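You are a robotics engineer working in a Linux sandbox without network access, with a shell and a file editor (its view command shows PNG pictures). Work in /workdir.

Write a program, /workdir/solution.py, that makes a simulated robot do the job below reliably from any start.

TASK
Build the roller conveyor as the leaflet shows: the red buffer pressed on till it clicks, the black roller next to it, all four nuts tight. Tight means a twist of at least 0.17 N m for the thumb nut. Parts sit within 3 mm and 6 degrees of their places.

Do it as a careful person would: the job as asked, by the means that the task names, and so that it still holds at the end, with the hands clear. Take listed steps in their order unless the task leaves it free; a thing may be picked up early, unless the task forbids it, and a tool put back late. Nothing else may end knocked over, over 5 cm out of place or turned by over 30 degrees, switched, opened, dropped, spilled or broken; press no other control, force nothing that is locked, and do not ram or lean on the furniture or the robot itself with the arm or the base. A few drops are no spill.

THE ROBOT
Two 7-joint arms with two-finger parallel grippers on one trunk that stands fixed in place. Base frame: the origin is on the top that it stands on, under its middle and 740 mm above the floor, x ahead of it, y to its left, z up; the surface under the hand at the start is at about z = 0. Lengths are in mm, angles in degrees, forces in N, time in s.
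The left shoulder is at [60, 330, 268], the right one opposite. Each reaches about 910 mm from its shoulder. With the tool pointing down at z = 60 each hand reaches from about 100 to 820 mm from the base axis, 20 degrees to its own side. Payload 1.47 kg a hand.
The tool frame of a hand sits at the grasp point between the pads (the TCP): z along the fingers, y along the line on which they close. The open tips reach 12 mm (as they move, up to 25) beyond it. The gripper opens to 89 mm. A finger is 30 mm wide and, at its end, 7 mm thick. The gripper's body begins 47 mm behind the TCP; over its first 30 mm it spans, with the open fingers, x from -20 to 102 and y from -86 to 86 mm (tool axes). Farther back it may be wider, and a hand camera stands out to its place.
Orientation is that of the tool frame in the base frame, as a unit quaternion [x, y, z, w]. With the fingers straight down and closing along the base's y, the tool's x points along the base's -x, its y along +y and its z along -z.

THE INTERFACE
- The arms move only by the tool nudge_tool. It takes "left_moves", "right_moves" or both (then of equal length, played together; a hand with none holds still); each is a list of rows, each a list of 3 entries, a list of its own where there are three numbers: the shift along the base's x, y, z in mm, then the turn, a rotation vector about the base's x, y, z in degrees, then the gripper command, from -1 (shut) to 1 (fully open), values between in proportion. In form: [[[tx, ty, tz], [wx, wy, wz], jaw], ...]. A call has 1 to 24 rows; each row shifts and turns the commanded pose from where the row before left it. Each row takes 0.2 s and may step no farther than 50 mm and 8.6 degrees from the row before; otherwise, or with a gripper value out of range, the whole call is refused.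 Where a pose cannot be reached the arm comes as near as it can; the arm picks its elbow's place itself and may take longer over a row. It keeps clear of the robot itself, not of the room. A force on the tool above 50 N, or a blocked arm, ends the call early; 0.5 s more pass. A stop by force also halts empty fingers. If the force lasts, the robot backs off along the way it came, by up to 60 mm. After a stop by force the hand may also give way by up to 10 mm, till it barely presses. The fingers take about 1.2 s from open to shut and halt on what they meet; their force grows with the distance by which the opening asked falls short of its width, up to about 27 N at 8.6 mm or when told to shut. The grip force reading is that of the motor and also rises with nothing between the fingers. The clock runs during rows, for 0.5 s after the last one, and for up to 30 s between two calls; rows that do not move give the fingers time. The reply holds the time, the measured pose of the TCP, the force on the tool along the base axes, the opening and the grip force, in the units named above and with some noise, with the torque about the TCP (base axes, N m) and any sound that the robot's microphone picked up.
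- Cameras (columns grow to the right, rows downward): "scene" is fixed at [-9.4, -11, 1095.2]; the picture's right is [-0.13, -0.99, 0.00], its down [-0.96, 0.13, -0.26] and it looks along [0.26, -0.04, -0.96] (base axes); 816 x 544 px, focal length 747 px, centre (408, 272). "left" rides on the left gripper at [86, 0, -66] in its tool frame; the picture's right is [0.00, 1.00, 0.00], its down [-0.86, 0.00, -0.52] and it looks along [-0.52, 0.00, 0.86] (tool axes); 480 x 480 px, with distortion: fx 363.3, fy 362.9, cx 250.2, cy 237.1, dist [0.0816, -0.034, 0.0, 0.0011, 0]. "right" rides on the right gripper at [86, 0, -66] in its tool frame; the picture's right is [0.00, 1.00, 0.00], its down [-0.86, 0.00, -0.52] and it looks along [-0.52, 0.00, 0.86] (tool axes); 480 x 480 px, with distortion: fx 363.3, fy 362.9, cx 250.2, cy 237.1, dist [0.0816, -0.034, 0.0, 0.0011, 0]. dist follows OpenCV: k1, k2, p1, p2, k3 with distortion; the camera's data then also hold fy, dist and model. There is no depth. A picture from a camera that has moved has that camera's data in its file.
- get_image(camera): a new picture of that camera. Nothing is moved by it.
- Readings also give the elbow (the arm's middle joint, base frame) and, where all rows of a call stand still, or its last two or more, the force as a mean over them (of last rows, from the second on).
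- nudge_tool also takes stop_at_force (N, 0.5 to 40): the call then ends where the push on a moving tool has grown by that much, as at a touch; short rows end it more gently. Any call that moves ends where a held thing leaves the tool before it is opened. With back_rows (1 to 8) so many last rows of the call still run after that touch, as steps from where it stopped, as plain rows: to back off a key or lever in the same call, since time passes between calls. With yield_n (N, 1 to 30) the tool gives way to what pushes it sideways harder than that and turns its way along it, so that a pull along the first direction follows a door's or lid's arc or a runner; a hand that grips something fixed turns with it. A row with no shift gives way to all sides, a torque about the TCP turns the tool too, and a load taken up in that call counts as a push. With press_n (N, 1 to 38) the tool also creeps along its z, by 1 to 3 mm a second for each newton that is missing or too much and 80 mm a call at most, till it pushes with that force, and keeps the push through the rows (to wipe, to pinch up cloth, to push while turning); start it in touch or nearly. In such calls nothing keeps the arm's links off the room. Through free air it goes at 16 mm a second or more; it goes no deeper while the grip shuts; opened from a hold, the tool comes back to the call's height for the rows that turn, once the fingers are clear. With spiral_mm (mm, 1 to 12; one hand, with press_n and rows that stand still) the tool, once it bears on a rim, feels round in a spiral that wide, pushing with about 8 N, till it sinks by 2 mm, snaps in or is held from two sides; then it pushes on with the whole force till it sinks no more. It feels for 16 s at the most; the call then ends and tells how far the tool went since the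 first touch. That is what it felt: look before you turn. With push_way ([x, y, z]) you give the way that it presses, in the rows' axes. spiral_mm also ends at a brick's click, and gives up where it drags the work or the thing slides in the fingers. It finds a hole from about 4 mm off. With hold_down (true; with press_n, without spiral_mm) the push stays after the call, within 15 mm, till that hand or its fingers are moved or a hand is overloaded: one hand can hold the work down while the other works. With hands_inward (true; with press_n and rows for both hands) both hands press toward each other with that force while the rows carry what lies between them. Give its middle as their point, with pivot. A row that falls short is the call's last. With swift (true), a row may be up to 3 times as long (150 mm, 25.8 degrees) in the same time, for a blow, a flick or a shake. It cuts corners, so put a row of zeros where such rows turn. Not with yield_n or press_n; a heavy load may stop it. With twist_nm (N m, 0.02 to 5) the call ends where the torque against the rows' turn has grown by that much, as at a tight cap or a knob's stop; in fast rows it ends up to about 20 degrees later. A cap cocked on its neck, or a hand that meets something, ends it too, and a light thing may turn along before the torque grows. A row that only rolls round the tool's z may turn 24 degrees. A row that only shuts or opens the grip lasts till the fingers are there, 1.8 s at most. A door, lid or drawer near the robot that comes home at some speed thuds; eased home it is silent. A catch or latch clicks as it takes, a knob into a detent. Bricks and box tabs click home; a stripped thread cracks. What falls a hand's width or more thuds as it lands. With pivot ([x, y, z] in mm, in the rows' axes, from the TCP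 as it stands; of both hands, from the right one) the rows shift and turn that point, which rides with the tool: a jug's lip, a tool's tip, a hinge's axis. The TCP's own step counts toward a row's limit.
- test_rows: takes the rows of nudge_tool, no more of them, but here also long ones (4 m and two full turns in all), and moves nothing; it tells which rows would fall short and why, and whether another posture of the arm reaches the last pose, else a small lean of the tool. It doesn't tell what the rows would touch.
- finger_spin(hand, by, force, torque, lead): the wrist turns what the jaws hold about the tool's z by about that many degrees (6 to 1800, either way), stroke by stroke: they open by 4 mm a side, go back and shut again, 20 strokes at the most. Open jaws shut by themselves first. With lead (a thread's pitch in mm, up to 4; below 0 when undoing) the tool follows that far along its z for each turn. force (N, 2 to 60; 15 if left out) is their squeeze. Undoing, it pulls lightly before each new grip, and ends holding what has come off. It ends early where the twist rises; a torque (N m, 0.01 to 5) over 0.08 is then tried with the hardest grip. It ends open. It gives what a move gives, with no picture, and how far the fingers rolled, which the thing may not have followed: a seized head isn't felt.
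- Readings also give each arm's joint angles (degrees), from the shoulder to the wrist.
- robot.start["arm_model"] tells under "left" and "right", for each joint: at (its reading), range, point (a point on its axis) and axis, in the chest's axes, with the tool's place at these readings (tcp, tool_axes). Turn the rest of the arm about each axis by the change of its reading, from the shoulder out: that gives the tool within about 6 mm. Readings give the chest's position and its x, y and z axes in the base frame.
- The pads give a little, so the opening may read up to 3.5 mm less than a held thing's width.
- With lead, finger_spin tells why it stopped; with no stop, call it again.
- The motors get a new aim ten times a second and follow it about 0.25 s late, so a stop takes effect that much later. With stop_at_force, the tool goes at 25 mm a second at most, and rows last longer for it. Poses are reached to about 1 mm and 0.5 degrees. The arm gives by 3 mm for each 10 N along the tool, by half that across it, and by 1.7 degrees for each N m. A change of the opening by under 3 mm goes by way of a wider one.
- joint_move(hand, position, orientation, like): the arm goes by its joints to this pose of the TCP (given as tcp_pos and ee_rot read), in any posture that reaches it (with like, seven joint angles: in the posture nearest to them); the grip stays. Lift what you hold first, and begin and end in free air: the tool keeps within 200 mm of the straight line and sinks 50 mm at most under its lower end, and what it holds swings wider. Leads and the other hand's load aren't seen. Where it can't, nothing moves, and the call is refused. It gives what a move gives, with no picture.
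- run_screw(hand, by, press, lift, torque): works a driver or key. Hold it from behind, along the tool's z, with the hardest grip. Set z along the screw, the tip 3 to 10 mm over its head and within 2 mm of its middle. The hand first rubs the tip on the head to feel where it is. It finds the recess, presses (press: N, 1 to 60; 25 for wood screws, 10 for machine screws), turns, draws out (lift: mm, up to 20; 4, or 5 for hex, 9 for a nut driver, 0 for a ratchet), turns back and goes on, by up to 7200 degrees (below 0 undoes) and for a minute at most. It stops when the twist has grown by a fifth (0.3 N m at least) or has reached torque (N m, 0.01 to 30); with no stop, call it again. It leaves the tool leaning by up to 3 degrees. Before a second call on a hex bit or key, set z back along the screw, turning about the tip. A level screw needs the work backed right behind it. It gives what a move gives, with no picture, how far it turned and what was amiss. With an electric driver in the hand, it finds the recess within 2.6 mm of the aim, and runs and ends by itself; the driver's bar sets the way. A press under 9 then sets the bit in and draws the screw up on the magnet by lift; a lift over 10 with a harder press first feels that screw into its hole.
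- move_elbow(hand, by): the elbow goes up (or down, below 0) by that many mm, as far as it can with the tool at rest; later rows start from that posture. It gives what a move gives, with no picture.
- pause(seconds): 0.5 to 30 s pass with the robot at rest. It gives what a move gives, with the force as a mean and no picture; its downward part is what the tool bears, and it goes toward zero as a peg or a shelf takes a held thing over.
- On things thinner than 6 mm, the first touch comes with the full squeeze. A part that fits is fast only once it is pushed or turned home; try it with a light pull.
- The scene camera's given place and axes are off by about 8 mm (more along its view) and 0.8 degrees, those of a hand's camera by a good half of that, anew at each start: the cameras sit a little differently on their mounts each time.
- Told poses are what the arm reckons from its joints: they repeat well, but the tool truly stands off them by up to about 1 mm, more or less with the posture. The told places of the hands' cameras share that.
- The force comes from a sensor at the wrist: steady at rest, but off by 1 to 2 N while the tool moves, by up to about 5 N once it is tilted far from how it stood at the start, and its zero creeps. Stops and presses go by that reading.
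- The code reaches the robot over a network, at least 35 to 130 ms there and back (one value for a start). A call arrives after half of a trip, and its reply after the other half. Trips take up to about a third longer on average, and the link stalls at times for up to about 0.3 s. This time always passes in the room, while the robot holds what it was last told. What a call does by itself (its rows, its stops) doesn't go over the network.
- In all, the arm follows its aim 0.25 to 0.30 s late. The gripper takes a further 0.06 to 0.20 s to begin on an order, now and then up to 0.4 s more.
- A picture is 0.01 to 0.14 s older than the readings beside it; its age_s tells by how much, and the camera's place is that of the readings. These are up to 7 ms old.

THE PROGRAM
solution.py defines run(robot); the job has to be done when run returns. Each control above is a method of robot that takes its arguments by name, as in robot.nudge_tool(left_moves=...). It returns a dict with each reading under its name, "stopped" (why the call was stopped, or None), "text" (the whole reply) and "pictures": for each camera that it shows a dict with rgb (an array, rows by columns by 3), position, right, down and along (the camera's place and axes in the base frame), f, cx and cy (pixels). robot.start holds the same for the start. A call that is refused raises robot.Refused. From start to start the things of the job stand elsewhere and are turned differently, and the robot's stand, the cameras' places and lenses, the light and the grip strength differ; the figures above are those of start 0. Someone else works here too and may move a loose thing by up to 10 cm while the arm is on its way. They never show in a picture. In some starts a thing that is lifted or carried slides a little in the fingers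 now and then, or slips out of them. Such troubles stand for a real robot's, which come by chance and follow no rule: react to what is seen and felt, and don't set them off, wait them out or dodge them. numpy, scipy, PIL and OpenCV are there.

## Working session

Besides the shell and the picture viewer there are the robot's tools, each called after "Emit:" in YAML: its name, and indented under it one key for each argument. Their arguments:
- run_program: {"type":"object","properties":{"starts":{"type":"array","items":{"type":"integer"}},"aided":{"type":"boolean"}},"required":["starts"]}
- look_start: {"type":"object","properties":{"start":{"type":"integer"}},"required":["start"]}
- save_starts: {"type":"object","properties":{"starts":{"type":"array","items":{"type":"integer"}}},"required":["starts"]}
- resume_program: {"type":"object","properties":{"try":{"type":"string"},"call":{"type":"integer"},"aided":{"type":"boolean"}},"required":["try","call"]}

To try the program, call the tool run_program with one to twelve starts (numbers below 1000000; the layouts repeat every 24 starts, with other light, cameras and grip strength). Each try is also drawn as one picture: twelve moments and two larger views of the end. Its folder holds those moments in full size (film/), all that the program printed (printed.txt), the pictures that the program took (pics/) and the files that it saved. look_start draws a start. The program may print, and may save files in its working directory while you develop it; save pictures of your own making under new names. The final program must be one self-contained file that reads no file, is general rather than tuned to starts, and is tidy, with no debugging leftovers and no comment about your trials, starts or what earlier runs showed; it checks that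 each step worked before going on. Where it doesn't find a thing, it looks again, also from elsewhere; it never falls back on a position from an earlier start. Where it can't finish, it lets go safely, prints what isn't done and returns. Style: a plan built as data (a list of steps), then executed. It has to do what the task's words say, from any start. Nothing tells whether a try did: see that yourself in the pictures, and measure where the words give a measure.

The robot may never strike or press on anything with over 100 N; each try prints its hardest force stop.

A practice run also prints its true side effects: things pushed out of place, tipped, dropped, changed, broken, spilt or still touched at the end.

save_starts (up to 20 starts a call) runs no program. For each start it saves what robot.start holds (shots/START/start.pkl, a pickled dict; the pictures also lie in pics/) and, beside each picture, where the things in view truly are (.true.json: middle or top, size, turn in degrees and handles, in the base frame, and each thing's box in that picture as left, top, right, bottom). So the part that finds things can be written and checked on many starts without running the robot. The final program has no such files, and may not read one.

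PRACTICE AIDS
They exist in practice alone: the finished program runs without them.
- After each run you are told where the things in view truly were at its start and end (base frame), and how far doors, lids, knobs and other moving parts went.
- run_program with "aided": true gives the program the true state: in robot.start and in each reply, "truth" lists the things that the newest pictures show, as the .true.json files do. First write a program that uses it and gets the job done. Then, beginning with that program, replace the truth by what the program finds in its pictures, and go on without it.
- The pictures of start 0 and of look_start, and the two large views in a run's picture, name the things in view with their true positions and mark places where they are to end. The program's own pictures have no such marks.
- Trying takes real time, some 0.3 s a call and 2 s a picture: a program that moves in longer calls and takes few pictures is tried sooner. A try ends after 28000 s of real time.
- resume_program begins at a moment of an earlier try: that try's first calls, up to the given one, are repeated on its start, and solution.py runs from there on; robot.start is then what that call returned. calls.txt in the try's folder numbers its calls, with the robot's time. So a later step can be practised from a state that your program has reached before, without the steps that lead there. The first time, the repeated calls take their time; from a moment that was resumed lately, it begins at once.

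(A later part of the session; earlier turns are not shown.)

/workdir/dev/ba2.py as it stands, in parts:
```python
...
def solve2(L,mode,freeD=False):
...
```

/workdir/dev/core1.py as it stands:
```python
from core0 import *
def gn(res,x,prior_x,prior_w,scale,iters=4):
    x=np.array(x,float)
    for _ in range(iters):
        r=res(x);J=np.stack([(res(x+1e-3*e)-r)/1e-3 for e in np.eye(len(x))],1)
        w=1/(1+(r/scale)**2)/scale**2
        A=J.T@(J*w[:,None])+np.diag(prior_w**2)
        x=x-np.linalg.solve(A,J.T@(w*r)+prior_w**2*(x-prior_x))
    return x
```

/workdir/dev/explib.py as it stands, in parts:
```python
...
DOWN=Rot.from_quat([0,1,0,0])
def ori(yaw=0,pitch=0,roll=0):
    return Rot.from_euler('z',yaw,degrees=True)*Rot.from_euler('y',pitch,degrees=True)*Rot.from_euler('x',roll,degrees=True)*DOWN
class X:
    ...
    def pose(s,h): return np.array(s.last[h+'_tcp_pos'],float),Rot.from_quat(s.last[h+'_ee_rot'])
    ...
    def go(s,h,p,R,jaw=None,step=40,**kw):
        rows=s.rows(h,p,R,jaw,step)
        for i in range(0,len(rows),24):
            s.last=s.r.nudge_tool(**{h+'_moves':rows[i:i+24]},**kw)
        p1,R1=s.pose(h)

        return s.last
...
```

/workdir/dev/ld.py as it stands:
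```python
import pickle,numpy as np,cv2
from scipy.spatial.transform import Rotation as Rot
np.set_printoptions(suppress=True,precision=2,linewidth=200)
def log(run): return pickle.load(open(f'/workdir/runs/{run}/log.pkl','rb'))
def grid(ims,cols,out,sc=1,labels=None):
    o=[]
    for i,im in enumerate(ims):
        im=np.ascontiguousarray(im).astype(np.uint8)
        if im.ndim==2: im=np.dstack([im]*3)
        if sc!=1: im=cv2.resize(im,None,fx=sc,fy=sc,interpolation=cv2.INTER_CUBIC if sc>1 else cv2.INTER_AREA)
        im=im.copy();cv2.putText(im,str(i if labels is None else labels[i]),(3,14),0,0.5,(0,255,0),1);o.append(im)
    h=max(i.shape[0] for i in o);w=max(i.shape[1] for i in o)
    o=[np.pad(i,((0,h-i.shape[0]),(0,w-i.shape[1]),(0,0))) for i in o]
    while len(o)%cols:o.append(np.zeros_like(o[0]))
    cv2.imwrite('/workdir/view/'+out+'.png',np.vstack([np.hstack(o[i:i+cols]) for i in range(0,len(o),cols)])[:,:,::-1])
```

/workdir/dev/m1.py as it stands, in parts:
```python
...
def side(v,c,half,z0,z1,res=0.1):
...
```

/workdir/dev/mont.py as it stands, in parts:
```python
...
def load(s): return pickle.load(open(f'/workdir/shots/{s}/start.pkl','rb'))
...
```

View /workdir/view/a.png

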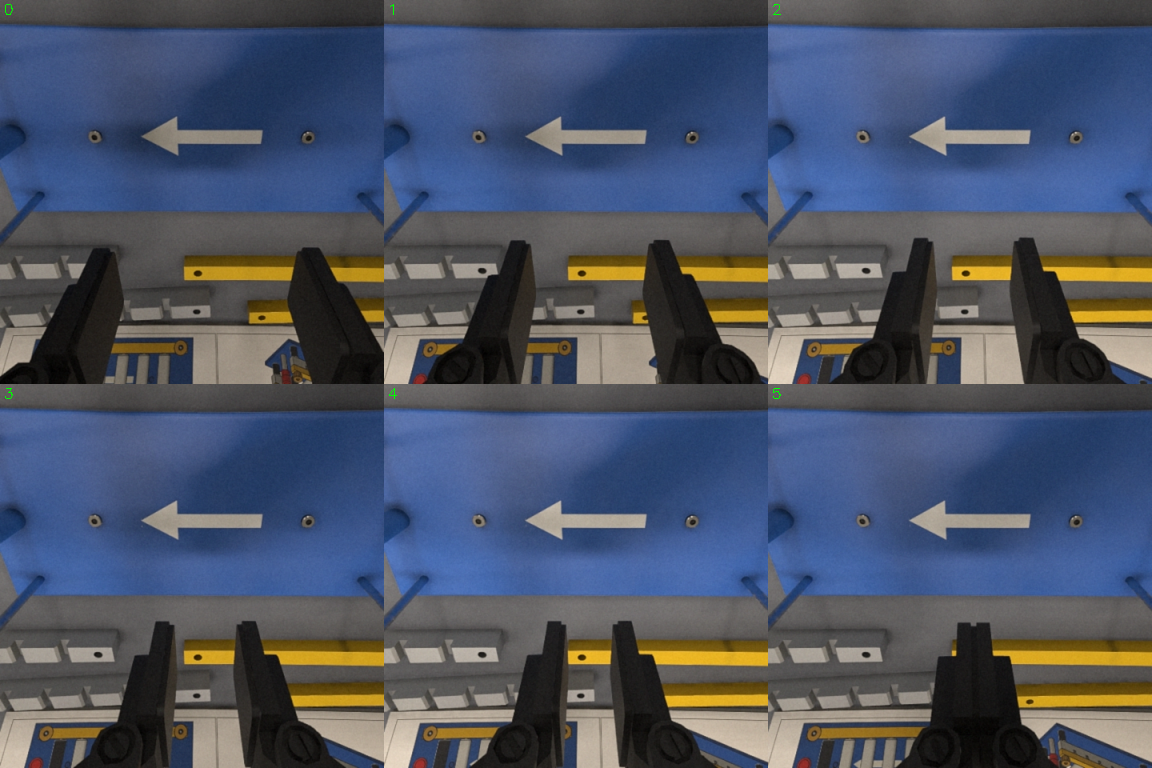

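```bash
cd /workdir; cat dev/explib.py > solution.py; cat >> solution.py <<'E'
def run(robot):
    x=X(robot); f=open('out.txt','w')
    def P(*a): print(*a,file=f,flush=True)
    x.go('right',[330,-330,300],ori(0))
    x.go('left',[300,250,200],ori(45),jaw=-0.2)
    def test(h,p,yaw):
        p0,R0=x.pose(h);y0=(R0*DOWN.inv()).as_euler('ZYX',degrees=True)[0]
        rows=[[[p[0]-p0[0],p[1]-p0[1],0],[0,0,yaw-y0],-0.2],[[0,0,p[2]-p0[2]],[0,0,0],-0.2]]
        return robot.test_rows(**{h+'_moves':rows})
    r=test('left',[250,330,36],90);P(r)
    r=test('left',[150,330,36],0);P(r)
    r=test('left',[150,330,36],180);P(r)
    res={}
    for px in (150,175,200,230,260):
        for py in (240,290,340,390):
            for yaw in (0,45,90,135,180,225):
                res['left',px,py,yaw]=test('left',[px,py,36],yaw)['text']
    x.go('left',[330,330,300],ori(0))
    x.go('right',[300,-250,200],ori(-45),jaw=-0.2)
    for px in (150,175,200,230):
        for py in (-260,-310,-360,-400):
            for yaw in (25,0,-25,-155,-180,-205):
                res['right',px,py,yaw]=test('right',[px,py,36],yaw)['text']
    pickle.dump(res,open('res.pkl','wb'))
E
python3 - <<'E'
import json
for s in range(24):
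    T={}
    for c in ['scene','left','right']:
        for t in json.load(open(f'shots/{s}/pics/000_{c}.true.json'))['things']: T[(t['name'],tuple(t['centre']))]=t
    d=lambda c,y:round(((c[0]-60)**2+(c[1]-y)**2)**.5)
    n=min((d(k[1],330),k[1][:2]) for k in T if k[0]=='thumb nut');r=min((d(k[1],-330),k[1][:2],t['yaw']) for k,t in T.items() if 'roller' in k[0])
    print(s,n,r,end=' | ')
E
```

```text
0 (142, (202.0, 331.0)) (217, (248.0, -222.0), -62.0) | 1 (152, (212.0, 339.0)) (128, (178.0, -379.0), -111.0) | 2 (165, (218.0, 377.0)) (118, (176.0, -352.0), -104.0) | 3 (177, (233.0, 368.0)) (244, (304.0, -323.0), -86.0) | 4 (143, (202.0, 346.0)) (197, (254.0, -293.0), -83.0) | 5 (119, (178.0, 348.0)) (245, (298.0, -270.0), -82.0) | 6 (124, (181.0, 305.0)) (240, (296.0, -289.0), -77.0) | 7 (91, (151.0, 334.0)) (177, (231.0, -377.0), -102.0) | 8 (147, (203.0, 364.0)) (246, (305.0, -307.0), -86.0) | 9 (177, (237.0, 334.0)) (147, (207.0, -326.0), -95.0) | 10 (176, (235.0, 347.0)) (166, (226.0, -334.0), -95.0) | 11 (121, (172.0, 377.0)) (193, (243.0, -268.0), -68.0) | 12 (134, (193.0, 344.0)) (232, (291.0, -349.0), -93.0) | 13 (144, (199.0, 366.0)) (159, (211.0, -379.0), -106.0) | 14 (200, (259.0, 311.0)) (179, (227.0, -266.0), -70.0) | 15 (143, (203.0, 325.0)) (170, (222.0, -380.0), -106.0) | 16 (179, (239.0, 331.0)) (202, (256.0, -282.0), -73.0) | 17 (100, (151.0, 288.0)) (247, (306.0, -349.0), -93.0) | 18 (98, (158.0, 338.0)) (134, (193.0, -349.0), -113.0) | 19 (199, (259.0, 330.0)) (165, (225.0, -323.0), -87.0) | 20 (129, (189.0, 331.0)) (141, (195.0, -370.0), -101.0) | 21 (214, (272.0, 360.0)) (235, (295.0, -317.0), -91.0) | 22 (157, (217.0, 338.0)) (218, (270.0, -271.0), -77.0) | 23 (133, (191.0, 354.0)) (217, (256.0, -236.0), -65.0) | 
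```

Emit:
run_program:
  starts: [0]

```text
start 0: the program ran to its end; ended at 28 s after 223 calls; force stops 0; side effects: none; picture: runs/007_start0/film.png
truly, at the start (base frame, mm): leg sleeve middle [262.0, 231.0, 24.0], turned -86.0 degrees; leg sleeve middle [306.0, 339.0, 24.0], turned -86.0 degrees; leg sleeve middle [310.0, 287.0, 24.0], turned -86.0 degrees; leg sleeve middle [314.0, 235.0, 24.0], turned -86.0 degrees; side rail middle [412.0, -156.0, 11.0], turned -90.0 degrees; guide bar middle [423.0, 161.0, 7.0], turned -90.0 degrees; side rail middle [470.0, -76.0, 11.0], turned -87.0 degrees; guide bar middle [476.0, 222.0, 7.0], turned -87.0 degrees; steel roller middle [228.0, -185.0, 18.0], turned -62.0 degrees; steel roller middle [248.0, -222.0, 18.0], turned -62.0 degrees; steel roller middle [287.0, -296.0, 18.0], turned -62.0 degrees; steel roller middle [307.0, -333.0, 18.0], turned -62.0 degrees; steel roller middle [326.0, -370.0, 18.0], turned -62.0 degrees; brake roller middle [268.0, -259.0, 18.0], turned -62.0 degrees; thumb nut middle [202.0, 331.0, 17.0], turned -86.0 degrees; thumb nut middle [206.0, 279.0, 17.0], turned -86.0 degrees
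truly, at the end (base frame, mm): leg sleeve middle [262.0, 231.0, 24.0], turned -86.0 degrees; leg sleeve middle [306.0, 339.0, 24.0], turned -86.0 degrees; leg sleeve middle [310.0, 287.0, 24.0], turned -86.0 degrees; leg sleeve middle [314.0, 235.0, 24.0], turned -86.0 degrees; side rail middle [412.0, -156.0, 11.0], turned -90.0 degrees; guide bar middle [423.0, 161.0, 7.0], turned -90.0 degrees; side rail middle [470.0, -76.0, 11.0], turned -87.0 degrees; guide bar middle [476.0, 222.0, 7.0], turned -87.0 degrees; steel roller middle [228.0, -185.0, 18.0], turned -62.0 degrees; steel roller middle [248.0, -222.0, 18.0], turned -62.0 degrees; steel roller middle [287.0, -296.0, 18.0], turned -62.0 degrees; steel roller middle [307.0, -333.0, 18.0], turned -62.0 degrees; steel roller middle [326.0, -370.0, 18.0], turned -62.0 degrees; brake roller middle [268.0, -259.0, 18.0], turned -62.0 degrees; thumb nut middle [202.0, 331.0, 17.0], turned -86.0 degrees; thumb nut middle [206.0, 279.0, 17.0], turned -86.0 degrees
```

```bash
cd /workdir; cut -c1-900 runs/007_start0/out.txt
```

```text
{'stopped': None, 'text': 'every row is in reach', 'every row is in reach': '', 'pictures': {}}
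{'stopped': None, 'text': "left hand would fall short: row 1, 2 (row 1: the arm would meet the robot's body; short by 64.0 mm and 17.0 degrees; no clear posture reaches the last pose from here)", 'left hand would fall short': "row 1, 2 (row 1: the arm would meet the robot's body; short by 64.0 mm and 17.0 degrees; no clear posture reaches the last pose from here)", 'pictures': {}}
{'stopped': None, 'text': "left hand would fall short: row 1, 2 (row 1: the arm would meet the robot's body; short by 31.0 mm and 25.0 degrees; no clear posture reaches the last pose from here)", 'left hand would fall short': "row 1, 2 (row 1: the arm would meet the robot's body; short by 31.0 mm and 25.0 degrees; no clear posture reaches the last pose from here)", 'pictures': {}}
```

```bash
cd /workdir; cat > dev/reach.py <<'E'
import pickle,re,sys
from collections import defaultdict
r=pickle.load(open(f'/workdir/runs/{sys.argv[1]}/res.pkl','rb'));o=defaultdict(list);why=defaultdict(int)
for k,t in r.items():
    m=re.search(r'short by ([\d.]+)',t)
    o[k[:3]].append(f"{k[3]}:"+('ok' if 'every' in t else (m.group(1)[:-2] if m else '?')+('' if 'no clear' in t else '*')))
    why[re.sub(r'[\d.]+','#',t)]+=1
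for k,v in o.items():print(k,' '.join(v))
for k,v in why.items():print(v,k)
E
python3 dev/reach.py 007_start0
```

```text
('left', 150, 240) 0:77 45:13 90:77* 135:106* 180:77* 225:141
('left', 150, 290) 0:42 45:38 90:33 135:24 180:25 225:20
('left', 150, 340) 0:71 45:45 90:56 135:31 180:31 225:36
('left', 150, 390) 0:100 45:56 90:64 135:49 180:34 225:35
('left', 175, 240) 0:52* 45:52 90:52* 135:52* 180:52* 225:52
('left', 175, 290) 0:27 45:12 90:145 135:104 180:108 225:139
('left', 175, 340) 0:56 45:16 90:17 135:163 180:9 225:112
('left', 175, 390) 0:84 45:38 90:73 135:133 180:107* 225:101
('left', 200, 240) 0:20* 45:20* 90:20* 135:20* 180:20* 225:20*
('left', 200, 290) 0:17 45:52* 90:52 135:52* 180:52* 225:52*
('left', 200, 340) 0:42 45:62* 90:84 135:62* 180:62* 225:62*
('left', 200, 390) 0:67 45:17 90:42* 135:42* 180:42* 225:42*
('left', 230, 240) 0:ok 45:ok 90:ok 135:ok 180:ok 225:ok
('left', 230, 290) 0:71 45:ok 90:ok 135:ok 180:ok 225:ok
('left', 230, 340) 0:21 45:ok 90:ok 135:ok 180:ok 225:ok
('left', 230, 390) 0:ok 45:ok 90:ok 135:ok 180:ok 225:ok
('left', 260, 240) 0:ok 45:ok 90:ok 135:ok 180:ok 225:ok
('left', 260, 290) 0:ok 45:ok 90:ok 135:ok 180:ok 225:ok
('left', 260, 340) 0:ok 45:ok 90:ok 135:ok 180:ok 225:ok
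('left', 260, 390) 0:ok 45:ok 90:ok 135:ok 180:ok 225:ok
('right', 150, -260) 25:51 0:19 -25:22 -155:10 -180:112 -205:7
('right', 150, -310) 25:75 0:55 -25:35 -155:29 -180:27 -205:32
('right', 150, -360) 25:99 0:84 -25:62 -155:33 -180:35 -205:36
('right', 150, -400) 25:120 0:107 -25:89 -155:26 -180:21 -205:15
('right', 175, -260) 25:38 0:6 -25:69 -155:68* -180:68* -205:69
('right', 175, -310) 25:58 0:42 -25:12 -155:4 -180:9 -205:112
('right', 175, -360) 25:82 0:69 -25:47 -155:163 -180:162 -205:5
('right', 175, -400) 25:103 0:92 -25:71 -155:68 -180:68* -205:68*
('right', 200, -260) 25:17 0:91* -25:37* -155:36* -180:36* -205:36*
('right', 200, -310) 25:43 0:29 -25:98* -155:60* -180:60* -205:60*
('right', 200, -360) 25:64* 0:54 -25:32 -155:57* -180:57* -205:57*
('right', 200, -400) 25:80* 0:60 -25:53 -155:36* -180:36* -205:36*
('right', 230, -260) 25:ok 0:ok -25:ok -155:ok -180:ok -205:ok
('right', 230, -310) 25:10 0:11 -25:ok -155:ok -180:ok -205:ok
('right', 230, -360) 25:ok 0:27 -25:88 -155:ok -180:ok -205:ok
('right', 230, -400) 25:21* 0:ok -25:ok -155:ok -180:ok -205:ok
3 left hand would fall short: row # (row #: joint #, # at its end (# is at the shoulder); short by # mm and # degrees; no clear posture reaches the last pose from here; it does with the tool turned by [#, #, #] degrees about the base axes)
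5 left hand would fall short: row #, # (row #: the arm would meet the robot's body; short by # mm and # degrees; no clear posture reaches the last pose from here; it does with the tool turned by [#, #, #] degrees about the base axes)
24 left hand would fall short: row # (row #: joint #, # at its end (# is at the shoulder); short by # mm and # degrees; another posture of the arm reaches the last pose)
2 left hand would fall short: row # (row #: the arm would meet the robot's body; short by # mm and # degrees; another posture of the arm reaches the last pose)
7 left hand would fall short: row # (row #: the arm would meet the robot's body; short by # mm and # degrees; no clear posture reaches the last pose from here; it does with the tool turned by [#, #, #] degrees about the base axes)
18 left hand would fall short: row #, # (row #: the arm would meet the robot's body; short by # mm and # degrees; no clear posture reaches the last pose from here)
9 left hand would fall short: row #, # (row #: the arm would meet the robot's body; short by # mm and # degrees; no clear posture reaches the last pose from here; it does with the tool turned by [-#, #, #] degrees about the base axes)
3 left hand would fall short: row # (row #: the arm would meet the robot's body; short by # mm and # degrees; no clear posture reaches the last pose from here; it does with the tool turned by [-#, #, #] degrees about the base axes)
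3 left hand would fall short: row # (row #: joint #, # at its end (# is at the shoulder); short by # mm and # degrees; no clear posture reaches the last pose from here; it does with the tool turned by [-#, #, #] degrees about the base axes)
65 every row is in reach
17 right hand would fall short: row #, # (row #: the arm would meet the robot's body; short by # mm and # degrees; no clear posture reaches the last pose from here; it does with the tool turned by [-#, #, #] degrees about the base axes)
21 right hand would fall short: row #, # (row #: the arm would meet the robot's body; short by # mm and # degrees; no clear posture reaches the last pose from here)
4 right hand would fall short: row # (row #: the arm would meet the robot's body; short by # mm and # degrees; no clear posture reaches the last pose from here; it does with the tool turned by [-#, #, #] degrees about the base axes)
9 right hand would fall short: row #, # (row #: the arm would meet the robot's body; short by # mm and # degrees; no clear posture reaches the last pose from here; it does with the tool turned by [#, #, #] degrees about the base axes)
2 right hand would fall short: row # (row #: joint #, # at its end (# is at the shoulder); short by # mm and # degrees; no clear posture reaches the last pose from here; it does with the tool turned by [-#, #, #] degrees about the base axes)
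18 right hand would fall short: row # (row #: joint #, # at its end (# is at the shoulder); short by # mm and # degrees; another posture of the arm reaches the last pose)
1 right hand would fall short: row # (row #: the arm would meet the robot's body; short by # mm and # degrees; no clear posture reaches the last pose from here; it does with the tool turned by [#, #, #] degrees about the base axes)
1 right hand would fall short: row # (row #: joint #, # at its end (# is at the shoulder); short by # mm and # degrees; no clear posture reaches the last pose from here; it does with the tool turned by [#, #, #] degrees about the base axes)
2 right hand would fall short: row # (row #: the arm would meet the robot's body; short by # mm and # degrees; another posture of the arm reaches the last pose)
2 right hand would fall short: row #, # (row #: the arm would meet the robot's body; short by # mm and # degrees; another posture of the arm reaches the last pose)
```

```bash
cd /workdir; cat dev/explib.py > solution.py; cat >> solution.py <<'E'
def run(robot):
    x=X(robot); f=open('out.txt','w')
    def P(*a): print(*a,file=f,flush=True)
    def test(h,p,yaw,pitch,via):
        p0,R0=x.pose(h);y0=(R0*DOWN.inv()).as_euler('ZYX',degrees=True)[0]
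        R=ori(yaw,pitch);w=(R*ori(yaw).inv()).as_rotvec(degrees=True)
        a=np.array(via,float);b=np.array([p[0],p[1],90.]);c=np.array(p,float)
        rows=[[(a-p0).tolist(),[0,0,yaw-y0],-0.2],[[0,0,0],w.tolist(),-0.2],[(b-a).tolist(),[0,0,0],-0.2],[(c-b).tolist(),[0,0,0],-0.2]]
        return robot.test_rows(**{h+'_moves':rows})['text']
    res={}
    x.go('right',[330,-100,250],ori(0),jaw=-0.2)
    for name,park in (('hi',[400,400,500]),('side',[250,620,350])):
        x.go('left',park,ori(0),jaw=-0.2);P(name,x.last['left_joint angles'],x.last['left_tcp_pos'],x.last['left_elbow'])
        for p in ((150,330),(150,288),(175,377),(200,340)):
            for yaw,pitch in ((0,0),(-45,0),(-90,0),(-135,0),(-180,0),(-225,0),(-180,-15),(-135,-15),(-90,15),(-270,-15)):
                res['R '+name,p[0],p[1],f'{yaw}/{pitch}']=test('right',[*p,36],yaw,pitch,[290,280,130])
    x.go('right',[400,-400,500],ori(0))
    x.go('left',[330,200,250],ori(0))
    for p in ((150,330),(150,288),(175,377),(200,340)):
        for yaw,pitch in ((180,-10),(180,-20),(180,-30),(0,20),(0,35),(0,50),(135,-20),(45,30)):
            res['L own',p[0],p[1],f'{yaw}/{pitch}']=test('left',[*p,36],yaw,pitch,[290,330,130])
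    for name,park in (('hi',[400,-400,500]),('side',[250,-620,350])):
        x.go('right',park,ori(0),jaw=-0.2);P(name,x.last['right_joint angles'],x.last['right_tcp_pos'],x.last['right_elbow'])
        for p in ((176,-352),(178,-379),(200,-330),(300,-400)):
            for yaw,pitch in ((-20,0),(0,0),(160,0),(180,0)):
                res['L '+name,p[0],p[1],f'{yaw}/{pitch}']=test('left',[*p,36],yaw,pitch,[290,-280,130])
    pickle.dump(res,open('res.pkl','wb'))
E
```

```text
(no output)
```

Emit:
run_program:
  starts: [7]

```text
start 7: the program ran to its end; ended at 33 s after 151 calls; force stops 0; side effects: none; picture: runs/008_start7/film.png
truly, at the start (base frame, mm): leg sleeve middle [244.0, 265.0, 24.0], turned -63.0 degrees; leg sleeve middle [244.0, 381.0, 24.0], turned -63.0 degrees; leg sleeve middle [267.0, 334.0, 24.0], turned -63.0 degrees; leg sleeve middle [290.0, 288.0, 24.0], turned -63.0 degrees; side rail middle [407.0, -165.0, 11.0], turned -88.0 degrees; guide bar middle [422.0, 251.0, 7.0], turned -102.0 degrees; side rail middle [456.0, -125.0, 11.0], turned -88.0 degrees; guide bar middle [482.0, 200.0, 7.0], turned -90.0 degrees; steel roller middle [276.0, -171.0, 18.0], turned -102.0 degrees; steel roller middle [267.0, -212.0, 18.0], turned -102.0 degrees; steel roller middle [249.0, -294.0, 18.0], turned -102.0 degrees; steel roller middle [240.0, -336.0, 18.0], turned -102.0 degrees; steel roller middle [231.0, -377.0, 18.0], turned -102.0 degrees; brake roller middle [258.0, -253.0, 18.0], turned -102.0 degrees; thumb nut middle [151.0, 334.0, 17.0], turned -63.0 degrees; thumb nut middle [174.0, 288.0, 17.0], turned -63.0 degrees
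truly, at the end (base frame, mm): leg sleeve middle [244.0, 265.0, 24.0], turned -63.0 degrees; leg sleeve middle [244.0, 381.0, 24.0], turned -63.0 degrees; leg sleeve middle [267.0, 334.0, 24.0], turned -63.0 degrees; leg sleeve middle [290.0, 288.0, 24.0], turned -63.0 degrees; side rail middle [407.0, -165.0, 11.0], turned -88.0 degrees; guide bar middle [422.0, 251.0, 7.0], turned -102.0 degrees; side rail middle [456.0, -125.0, 11.0], turned -88.0 degrees; guide bar middle [482.0, 200.0, 7.0], turned -90.0 degrees; steel roller middle [276.0, -171.0, 18.0], turned -102.0 degrees; steel roller middle [267.0, -212.0, 18.0], turned -102.0 degrees; steel roller middle [249.0, -294.0, 18.0], turned -102.0 degrees; steel roller middle [240.0, -336.0, 18.0], turned -102.0 degrees; steel roller middle [231.0, -377.0, 18.0], turned -102.0 degrees; brake roller middle [258.0, -253.0, 18.0], turned -102.0 degrees; thumb nut middle [151.0, 334.0, 17.0], turned -63.0 degrees; thumb nut middle [174.0, 288.0, 17.0], turned -63.0 degrees
```

```bash
cd /workdir; cat runs/008_start7/out.txt;python3 dev/reach.py 008_start7 | cut -c1-230
```

```text
hi [46.8, -23.1, -39.1, 86.4, -15.1, 111.1, -175.5] [400.5, 400.3, 500.4] [31.1, 409.0, 554.0]
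side [54.9, -80.9, -41.7, 113.8, -56.1, 127.7, -175.3] [250.3, 619.7, 349.4] [-73.7, 581.9, 353.0]
hi [64.2, -29.9, -45.6, 85.6, -23.0, 114.5, -167.0] [400.3, -399.8, 500.0] [44.1, -449.1, 539.9]
side [59.4, -85.0, -39.1, 113.2, -58.2, 132.3, -172.1] [249.6, -619.7, 348.9] [-58.1, -594.9, 334.2]
('R hi', 150, 330) 0/0:95 -45/0:47 -90/0:55 -135/0:34 -180/0:38 -225/0:30 -180/-15:17 -135/-15:31 -90/15:52 -270/-15:52
('R hi', 150, 288) 0/0:84 -45/0:61 -90/0:38 -135/0:39 -180/0:32 -225/0:30 -180/-15:15 -135/-15:29 -90/15:24 -270/-15:23
('R hi', 175, 377) 0/0:85 -45/0:15 -90/0:35 -135/0:13 -180/0:13 -225/0:15 -180/-15:19 -135/-15:146 -90/15:38 -270/-15:38
('R hi', 200, 340) 0/0:48 -45/0:ok -90/0:4 -135/0:ok -180/0:ok -225/0:ok -180/-15:ok -135/-15:87 -90/15:4 -270/-15:4
('R side', 150, 330) 0/0:94 -45/0:47 -90/0:55 -135/0:34 -180/0:37 -225/0:31 -180/-15:17 -135/-15:31 -90/15:52 -270/-15:52
('R side', 150, 288) 0/0:84 -45/0:59 -90/0:38 -135/0:39 -180/0:32 -225/0:29 -180/-15:15 -135/-15:29 -90/15:23 -270/-15:23
('R side', 175, 377) 0/0:84 -45/0:15 -90/0:35 -135/0:13 -180/0:13 -225/0:15 -180/-15:18 -135/-15:146 -90/15:38 -270/-15:38
('R side', 200, 340) 0/0:47 -45/0:ok -90/0:4 -135/0:ok -180/0:ok -225/0:ok -180/-15:ok -135/-15:97 -90/15:4 -270/-15:4
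('L own', 150, 330) 180/-10:20 180/-20:15 180/-30:18 0/20:49 0/35:20 0/50:21 135/-20:30 45/30:32
('L own', 150, 288) 180/-10:16 180/-20:18 180/-30:21 0/20:49 0/35:23 0/50:22 135/-20:18 45/30:25
('L own', 175, 377) 180/-10:8* 180/-20:ok 180/-30:ok 0/20:14 0/35:ok 0/50:ok 135/-20:22 45/30:27
('L own', 200, 340) 180/-10:ok 180/-20:ok 180/-30:ok 0/20:47 0/35:ok 0/50:ok 135/-20:ok 45/30:ok
('L hi', 176, -352) -20/0:62 0/0:72 160/0:13 180/0:15
('L hi', 178, -379) -20/0:71 0/0:77 160/0:54 180/0:54
('L hi', 200, -330) -20/0:28 0/0:43 160/0:ok 180/0:ok
('L hi', 300, -400) -20/0:54 0/0:54 160/0:54 180/0:53
('L side', 176, -352) -20/0:62 0/0:73 160/0:15 180/0:15
('L side', 178, -379) -20/0:73 0/0:79 160/0:54 180/0:54
('L side', 200, -330) -20/0:29 0/0:43 160/0:ok 180/0:ok
('L side', 300, -400) -20/0:54 0/0:54 160/0:54 180/0:53
26 right hand would fall short: row #, # (row #: the arm would meet the other arm; short by # mm and # degrees; no clear posture reaches the last pose from here)
28 right hand would fall short: row #, # (row #: the arm would meet the robot's body; short by # mm and # degrees; no clear posture reaches the last pose from here)
4 right hand would fall short: row #, # (row #: the arm would meet the other arm; short by # mm and # degrees; no clear posture reaches the last pose from here; it does with the tool turned by [#, #, #] degrees about the base axes
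6 right hand would fall short: row #, # (row #: the arm is stretched; short by # mm and # degrees; no clear posture reaches the last pose from here; it does with the tool turned by [#, #, -#] degrees about the base axes)
25 every row is in reach
6 right hand would fall short: row #, # (row #: the arm would meet the robot's body; short by # mm and # degrees; no clear posture reaches the last pose from here; it does with the tool turned by [#, #, #] degrees about the base a
16 left hand would fall short: row #, # (row #: the arm would meet the robot's body; short by # mm and # degrees; no clear posture reaches the last pose from here)
1 left hand would fall short: row # (row #: joint #, # at its end (# is at the shoulder); short by # mm and # degrees; another posture of the arm reaches the last pose)
1 left hand would fall short: row #, # (row #: the arm would meet the robot's body; short by # mm and # degrees; no clear posture reaches the last pose from here; it does with the tool turned by [-#, #, #] degrees about the base a
3 left hand would fall short: row # (row #: the arm would meet the robot's body; short by # mm and # degrees; no clear posture reaches the last pose from here; it does with the tool turned by [-#, #, #] degrees about the base axes
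8 left hand would fall short: row #, # (row #: the arm would meet the other arm; short by # mm and # degrees; no clear posture reaches the last pose from here)
8 left hand would fall short: row #, # (row #: the arm would meet the other arm; short by # mm and # degrees; no clear posture reaches the last pose from here; it does with the tool turned by [-#, #, #] degrees about the base axes
4 left hand would fall short: row # (row #: the arm would meet the other arm; short by # mm and # degrees; no clear posture reaches the last pose from here; it does with the tool turned by [-#, #, #] degrees about the base axes)
6 left hand would fall short: row #, # (row #: the arm is stretched; short by # mm and # degrees; no clear posture reaches the last pose from here; it does with the tool turned by [-#, -#, #] degrees about the base axes)
2 left hand would fall short: row #, # (row #: the arm is stretched; short by # mm and # degrees; no clear posture reaches the last pose from here; it does with the tool turned by [-#, #, #] degrees about the base axes)
```

```bash
cd /workdir
mkdir -p src; cat > src/a_geometry.py <<'E'
"""Builds the roller conveyor that the leaflet shows, with two arms and their hand cameras.

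Lengths are in mm, angles in degrees and forces in N. Poses are 4 x 4 matrices.
"""
import math
from dataclasses import dataclass, field
from typing import Callable, NamedTuple

import cv2
import numpy as np
from scipy import ndimage
from scipy.spatial.transform import Rotation


# ---------------------------------------------------------------------------------------------
# Poses
# ---------------------------------------------------------------------------------------------

def frame(position=(0, 0, 0), turn=(0, 0, 0)):
    """The pose with this position and this rotation vector."""
    pose = np.eye(4)
    pose[:3, :3] = cv2.Rodrigues(np.radians(np.asarray(turn, float)))[0]
    pose[:3, 3] = position
    return pose


def level(x, y, z, yaw=0.0):
    return frame((x, y, z), (0, 0, yaw))


def shifted(pose, shift):
    return frame(shift) @ pose


def raised(pose, height):
    return shifted(pose, (0, 0, height))


def inverse(pose):
    return np.linalg.inv(pose)


def apply(pose, points):
    return np.asarray(points, float) @ pose[:3, :3].T + pose[:3, 3]


def turn_between(start, end):
    """The rotation vector, in base axes, that turns one pose into the other."""
    return Rotation.from_matrix(end[:3, :3] @ start[:3, :3].T).as_rotvec(degrees=True)


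def yaw_of(pose):
    """The heading of a pose's x axis, read from its y axis so that a lean doesn't matter."""
    return math.degrees(math.atan2(-pose[0, 1], pose[1, 1]))


def wrapped(angle, period=360.0):
    return (angle + period / 2) % period - period / 2


def distance(a, b):
    """The distance between two poses as seen from above."""
    return float(np.linalg.norm(a[:2, 3] - b[:2, 3]))


def unit(vectors):
    vectors = np.asarray(vectors, float)
    return vectors / np.maximum(np.linalg.norm(vectors, axis=-1, keepdims=True), 1e-9)


def tool_pose(position, yaw, lean=0.0):
    """The tool pointing down. At yaw 0 its camera looks ahead; a lean lifts the camera's side."""
    return frame(position, (0, 0, yaw)) @ frame(turn=(0, 180 + lean, 0))


# ---------------------------------------------------------------------------------------------
# The gripper
# ---------------------------------------------------------------------------------------------

FULL_OPENING = 89.0
TIP_REACH = 24.5
CAMERA_ON_TOOL = frame((86.4, 0, -66)) @ frame(turn=(0, 0, 90)) @ frame(turn=(-31.15, 0, 0))


def tip_reach(opening):
    """How far the finger tips, which swing on links, reach beyond the TCP."""
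    return TIP_REACH - 55 + math.sqrt(55 ** 2 - (opening / 2 - 9) ** 2)


def finger_boxes(opening):
    """Boxes (lowest corner, highest corner) in the tool frame that enclose both fingers."""
    inner, tip = opening / 2, tip_reach(opening)
    boxes = []
    for half_width, thickness, start, end in ((15, 7, 0, 18), (15, 12, 18, 40), (17, 27, 40, 48),
                                              (19, 37, 48, 100)):
        boxes.append(((-half_width, inner, tip - end), (half_width, inner + thickness, tip - start)))
        boxes.append(((-half_width, -inner - thickness, tip - end), (half_width, -inner, tip - start)))
    return np.array(boxes, float)


E
cat > src/b_vision.py <<'E'
# ---------------------------------------------------------------------------------------------
# Pictures
# ---------------------------------------------------------------------------------------------

def sample(image, pixels):
    pixels = np.asarray(pixels, np.float32)
    rows = pixels.reshape(len(pixels), -1, 2)
    values = cv2.remap(image, rows[..., 0], rows[..., 1], cv2.INTER_CUBIC, borderMode=cv2.BORDER_REPLICATE)
    return values.reshape(pixels.shape[:-1] + image.shape[2:])


def balanced(rgb):
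    """The picture scaled so that its grey areas, mostly the table top, read 1 in each channel."""
    rgb = np.asarray(rgb, np.float32)
    pixels = cv2.blur(rgb, (5, 5))[::4, ::4].reshape(-1, 3)
    grey = pixels[(np.ptp(pixels, axis=1) < 0.25 * pixels.max(1)) & (pixels.max(1) > 45)]
    return rgb / np.median(grey if len(grey) > 200 else pixels + 1, axis=0)


class View:
    """A hand camera's picture, with the tool's pose and the camera's place on the tool."""

    def __init__(self, picture, tcp, opening, mount):
        self.rgb = balanced(picture["rgb"])
        self.opening = opening
        self.focal = np.array([picture["f"], picture.get("fy", picture["f"])])
        self.centre = np.array([picture["cx"], picture["cy"]])
        self.distortion = np.array(picture.get("dist", np.zeros(5)), float)
        axes = Rotation.from_matrix(np.array([picture[k] for k in ("right", "down", "along")]).T)
        self.tool = frame(tcp)
        self.tool[:3, :3] = axes.as_matrix() @ CAMERA_ON_TOOL[:3, :3].T
        self.remount(mount)

    def remount(self, mount):
        self.camera = self.tool @ mount
        self.eye = self.camera[:3, 3]

    def project(self, points):
        local = (np.asarray(points, float) - self.eye) @ self.camera[:3, :3]
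        depth = np.maximum(local[..., 2], 1e-3)
        x, y = local[..., 0] / depth, local[..., 1] / depth
        k1, k2, p1, p2, k3 = self.distortion
        r2 = np.minimum(x * x + y * y, 1.5)
        x, y = np.clip(x, -9, 9), np.clip(y, -9, 9)
        radial = 1 + r2 * (k1 + r2 * (k2 + r2 * k3))
        return np.stack([x * radial + 2 * p1 * x * y + p2 * (r2 + 2 * x * x),
                         y * radial + p1 * (r2 + 2 * y * y) + 2 * p2 * x * y], -1) * self.focal + self.centre

    def shows(self, points):
        """Which points lie inside the picture and not behind a finger."""
        pixels = self.project(points)
        visible = ((pixels > 3) & (pixels < np.array(self.rgb.shape[1::-1]) - 4)).all(-1)
        to_tool = inverse(self.tool)
        eye = apply(to_tool, self.eye)
        rays = apply(to_tool, points) - eye + 1e-9
        for low, high in finger_boxes(self.opening):
            a, b = (low - eye) / rays, (high - eye) / rays
            enter, leave = np.minimum(a, b).max(-1), np.maximum(a, b).min(-1)
            visible &= (enter > leave) | (enter > 1) | (leave < 0)
        return visible

    def from_above(self, height, step):
        return TopView(self, height, step)


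WORK_AREA = ((90.0, -560.0), (520.0, 560.0))


class TopView:
    """What a view shows of a level plane over the work area: rows go along x, columns along y."""

    def __init__(self, view, height, step):
        (x0, y0), (x1, y1) = WORK_AREA
        reach = 1.7 * (view.eye[2] - height)
        self.step, self.height = step, height
        self.corner = np.maximum([x0, y0], view.eye[:2] - reach)
        end = np.maximum(np.minimum([x1, y1], view.eye[:2] + reach), self.corner + 20 * step)
        x, y = np.meshgrid(*(np.arange(a, b, step) for a, b in zip(self.corner, end)), indexing="ij")
        points = np.stack([x, y, np.full_like(x, height)], -1)
        self.rgb = sample(cv2.GaussianBlur(view.rgb, (0, 0), 0.7), view.project(points))
        self.shown = view.shows(points)

    def pose_at(self, row, column, yaw=0.0):
        return level(*(self.corner + self.step * np.array([row, column])), self.height, yaw)

    def peaks(self, response, least, apart):
        """The cells where a response has a local peak, the highest first."""
        highest = ndimage.maximum_filter(response, int(2 * apart / self.step) | 1)
        cells = np.argwhere((response >= highest) & (response > least))
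        return sorted(map(tuple, cells), key=lambda cell: -response[cell])


# ---------------------------------------------------------------------------------------------
# Fitting an outline to a picture
# ---------------------------------------------------------------------------------------------

# How the colour inside an edge differs from the one outside it, as weights of red, green and blue.
LIGHTER, DARKER = (0.33, 0.33, 0.33), (-0.33, -0.33, -0.33)
BLUER, REDDER, YELLOWER = (-0.7, 0, 0.7), (0.5, -0.8, 0), (0.35, 0.35, -0.7)
DIFFERENT = (0, 0, 0)
LEAST_CONTRAST = 0.025


class Edges(NamedTuple):
    """Points on the outline of a thing, in its own frame."""
    points: np.ndarray
    along: np.ndarray
    outward: np.ndarray
    contrast: np.ndarray


def joined(pieces):
    return Edges(*(np.vstack(column) for column in zip(*pieces)))


def moved(pose, edges):
    turn = pose[:3, :3].T
    return Edges(apply(pose, edges.points), edges.along @ turn, edges.outward @ turn, edges.contrast)


def line(start, end, outward, contrast, spacing=2.0, margin=1.5):
    start, end = np.asarray(start, float), np.asarray(end, float)
    length = np.linalg.norm(end - start)
    steps = np.linspace(margin, length - margin, max(2, round((length - 2 * margin) / spacing) + 1))
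    along = unit(end - start)
    return Edges(start + steps[:, None] * along,
                 *(np.tile(np.asarray(v, float), (len(steps), 1)) for v in (along, outward, contrast)))


def arc(centre, radius, contrast, middle=0.0, span=360.0, spacing=1.2):
    """Part of a circle round the z axis, which spans so many degrees about a heading."""
    count = max(4, round(math.radians(span) * radius / spacing))
    angles = np.radians(middle + span * ((np.arange(count) + 0.5) / count - 0.5))
    outward = np.stack([np.cos(angles), np.sin(angles), 0 * angles], 1)
    return Edges(np.asarray(centre) + radius * outward, np.cross((0, 0, 1), outward), outward,
                 np.tile(np.asarray(contrast, float), (count, 1)))


class Matches(NamedTuple):
    """Outline points, each with the nearest fitting edge in the picture."""
    points: np.ndarray
    pixels: np.ndarray
    normals: np.ndarray
    visible: int

    def misses(self, view, pose):
        return ((view.project(apply(pose, self.points)) - self.pixels) * self.normals).sum(1)


def match_edges(view, pose, outline, reach):
    """Searches across the outline, so many pixels either way, for the strongest edge."""
    own = outline(apply(inverse(pose), view.eye))
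    own = Edges(*(column[view.shows(apply(pose, own.points))] for column in own))
    if not len(own.points):
        return Matches(np.zeros((0, 3)), np.zeros((0, 2)), np.zeros((0, 2)), 0)
    edges = moved(pose, own)
    pixels = view.project(edges.points)
    along = unit(view.project(edges.points + 0.1 * edges.along) - pixels)
    normals = along[:, ::-1] * (1, -1)
    outward = view.project(edges.points + 0.1 * edges.outward) - pixels
    normals *= np.where((normals * outward).sum(1) < 0, -1, 1)[:, None]

    steps = np.arange(-reach - 2, reach + 2.1, 0.5)
    across = pixels[:, None] + normals[:, None] * steps[:, None]
    profile = sum(sample(view.rgb, across + side * along[:, None]) for side in (-1.2, 0, 1.2)) / 3
    slope = -2 * ndimage.gaussian_filter1d(profile, 1.6, axis=1, order=1, mode="nearest")
    strength = np.where(edges.contrast.any(1)[:, None], (slope * edges.contrast[:, None]).sum(2),
                        np.linalg.norm(slope, axis=2) * 0.5)
    peak = (strength[:, 3:-3] >= strength[:, 2:-4]) & (strength[:, 3:-3] >= strength[:, 4:-2])
    preferred = strength[:, 3:-3] * peak / (1 + (steps[3:-3] / reach) ** 2)
    best = preferred.argmax(1) + 3
    before, at, after = (strength[np.arange(len(best)), best + k] for k in (-1, 0, 1))
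    found = (preferred.max(1) > 0) & (at > LEAST_CONTRAST)
    offset = steps[best] + 0.25 * (before - after) / np.minimum(before - 2 * at + after, -1e-9)
    return Matches(own.points[found], (pixels + normals * offset[:, None])[found], normals[found], len(found))


def solve(misses, values, spread, noise):
    """Robust least squares. Each value is drawn to zero as befits its spread; a spread of 0 fixes it."""
    values, spread = np.array(values, float), np.asarray(spread, float)
    free = np.flatnonzero(spread)
    for _ in range(3):
        now = misses(values)
        slopes = np.stack([(misses(values + 1e-3 * np.eye(len(values))[i]) - now) / 1e-3 for i in free], 1)
        weights = 1 / (noise ** 2 + now ** 2) / (1 + (now / (3 * noise)) ** 2)
        pull = spread[free] ** -2.0
        values[free] -= np.linalg.solve(slopes.T @ (slopes * weights[:, None]) + np.diag(pull),
                                        slopes.T @ (weights * now) + pull * values[free])
    return values


class Fit(NamedTuple):
    pose: np.ndarray
    quality: float
    visible: int


ON_A_LEVEL = (5, 5, 0, 0, 0, 5)


def fit(view, guess, outline, spread=ON_A_LEVEL, reaches=(6, 3, 2)):
    """Shifts and turns a guess, in its own axes, till its outline lies on the picture's edges."""
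    def posed(change):
        return guess @ frame(change[:3], change[3:])

    change = np.zeros(6)
    for reach in reaches:
        matches = match_edges(view, posed(change), outline, reach)
        if len(matches.points) < 8:
            return Fit(guess, 0.0, matches.visible)
        change = solve(lambda c: matches.misses(view, posed(c)), change, spread, max(reach / 4, 0.4))
    close = np.abs(matches.misses(view, posed(change))) < 1.0
    return Fit(posed(change), close.sum() / matches.visible, matches.visible)


E
cat > dev/build.sh <<'E'
#!/bin/bash
cd /workdir; cat src/*.py > dev/main.py; cp dev/main.py solution.py
for t in "$@"; do cat dev/$t.py >> solution.py; done
python3 -c "import ast;ast.parse(open('solution.py').read())"
E
chmod +x dev/build.sh; dev/build.sh; cd dev; cat > dv.py <<'E'
from main import *
from ld import log,grid
def views(L,mount=None):
    return [View(l['pic'],l['read'][l['hand']+'_tcp_pos'],l['read'][l['hand']+'_opening'],CAMERA_ON_TOOL if mount is None else mount[l['hand']]) for l in L]
def u8(rgb,g=100): return np.clip(rgb*g,0,255).astype(np.uint8)
def top(v,T,hx,hy,res=0.1,gain=110):
    B,A=np.meshgrid(np.arange(hy,-hy,-res),np.arange(-hx,hx,res),indexing='ij')
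    im=u8(sample(v.rgb,v.project(apply(T,np.stack([A,B,A*0],-1)))),gain)
    for s in range(-int(hx),int(hx)+1):
        if res>0.15 and s%2: continue
        k=min(int((s+hx)/res),im.shape[1]-1);im[-(14 if s%10==0 else 5):,k]=(0,255,0) if s else (255,0,0)
    for s in range(-int(hy),int(hy)+1):
        if res>0.15 and s%2: continue
        k=min(int((s+hy)/res),im.shape[0]-1);im[k,:(14 if s%10==0 else 5)]=(0,255,0) if s else (255,0,0)
    return im
def overlay(v,items,sc=1,crop=None,gain=100):
    im=cv2.resize(u8(v.rgb,gain),None,fx=sc,fy=sc,interpolation=cv2.INTER_CUBIC)
    for T,outline in items:
        e=outline(apply(inverse(T),v.eye));P=apply(T,e.points);P=P[v.shows(P)]
        for p in (v.project(P)+.5)*sc-.5:
            cv2.circle(im,tuple(np.round(p).astype(int)),1 if sc>=2 else 0,(0,255,0),-1)
    if crop: im=im[int(crop[1]*sc):int(crop[3]*sc),int(crop[0]*sc):int(crop[2]*sc)]
    return im
def xyyaw(T): return np.r_[T[:3,3],yaw_of(T)].round(2)
E
cat > t1.py <<'E'
from dv import *
import ba2
import pickle
M={}
for run in('004_start0','004_start3','004_start5'):
  M[run]={}
  for hand in('left','right'):
    L=[l for l in log(run) if l['hand']==hand and l['tag']=='plate']
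    x,o=ba2.solve2(L,'tcp');M[run][hand]=CAMERA_ON_TOOL@frame(x[:3],x[3:6]);print(M[run][hand][:3,3])
pickle.dump(M,open('mounts.pkl','wb'))
run='004_start0';V=views(log(run),M[run])
o=[top(V[34],level(277,-277,22,-62),140,64,0.18),top(V[37],level(412,-156,22,-90),140,14,0.18),top(V[39],level(412,-156,22,-90),140,14,0.18)]
grid([np.vstack(o)],1,'a')
E
python3 t1.py
```

```text
[ 87.65  -1.74 -63.63]
[ 93.72  -0.3  -68.72]
[ 83.33  -1.01 -63.29]
[ 90.38   1.11 -59.83]
[ 91.57  -2.54 -69.26]
[ 82.77   4.3  -65.95]
```

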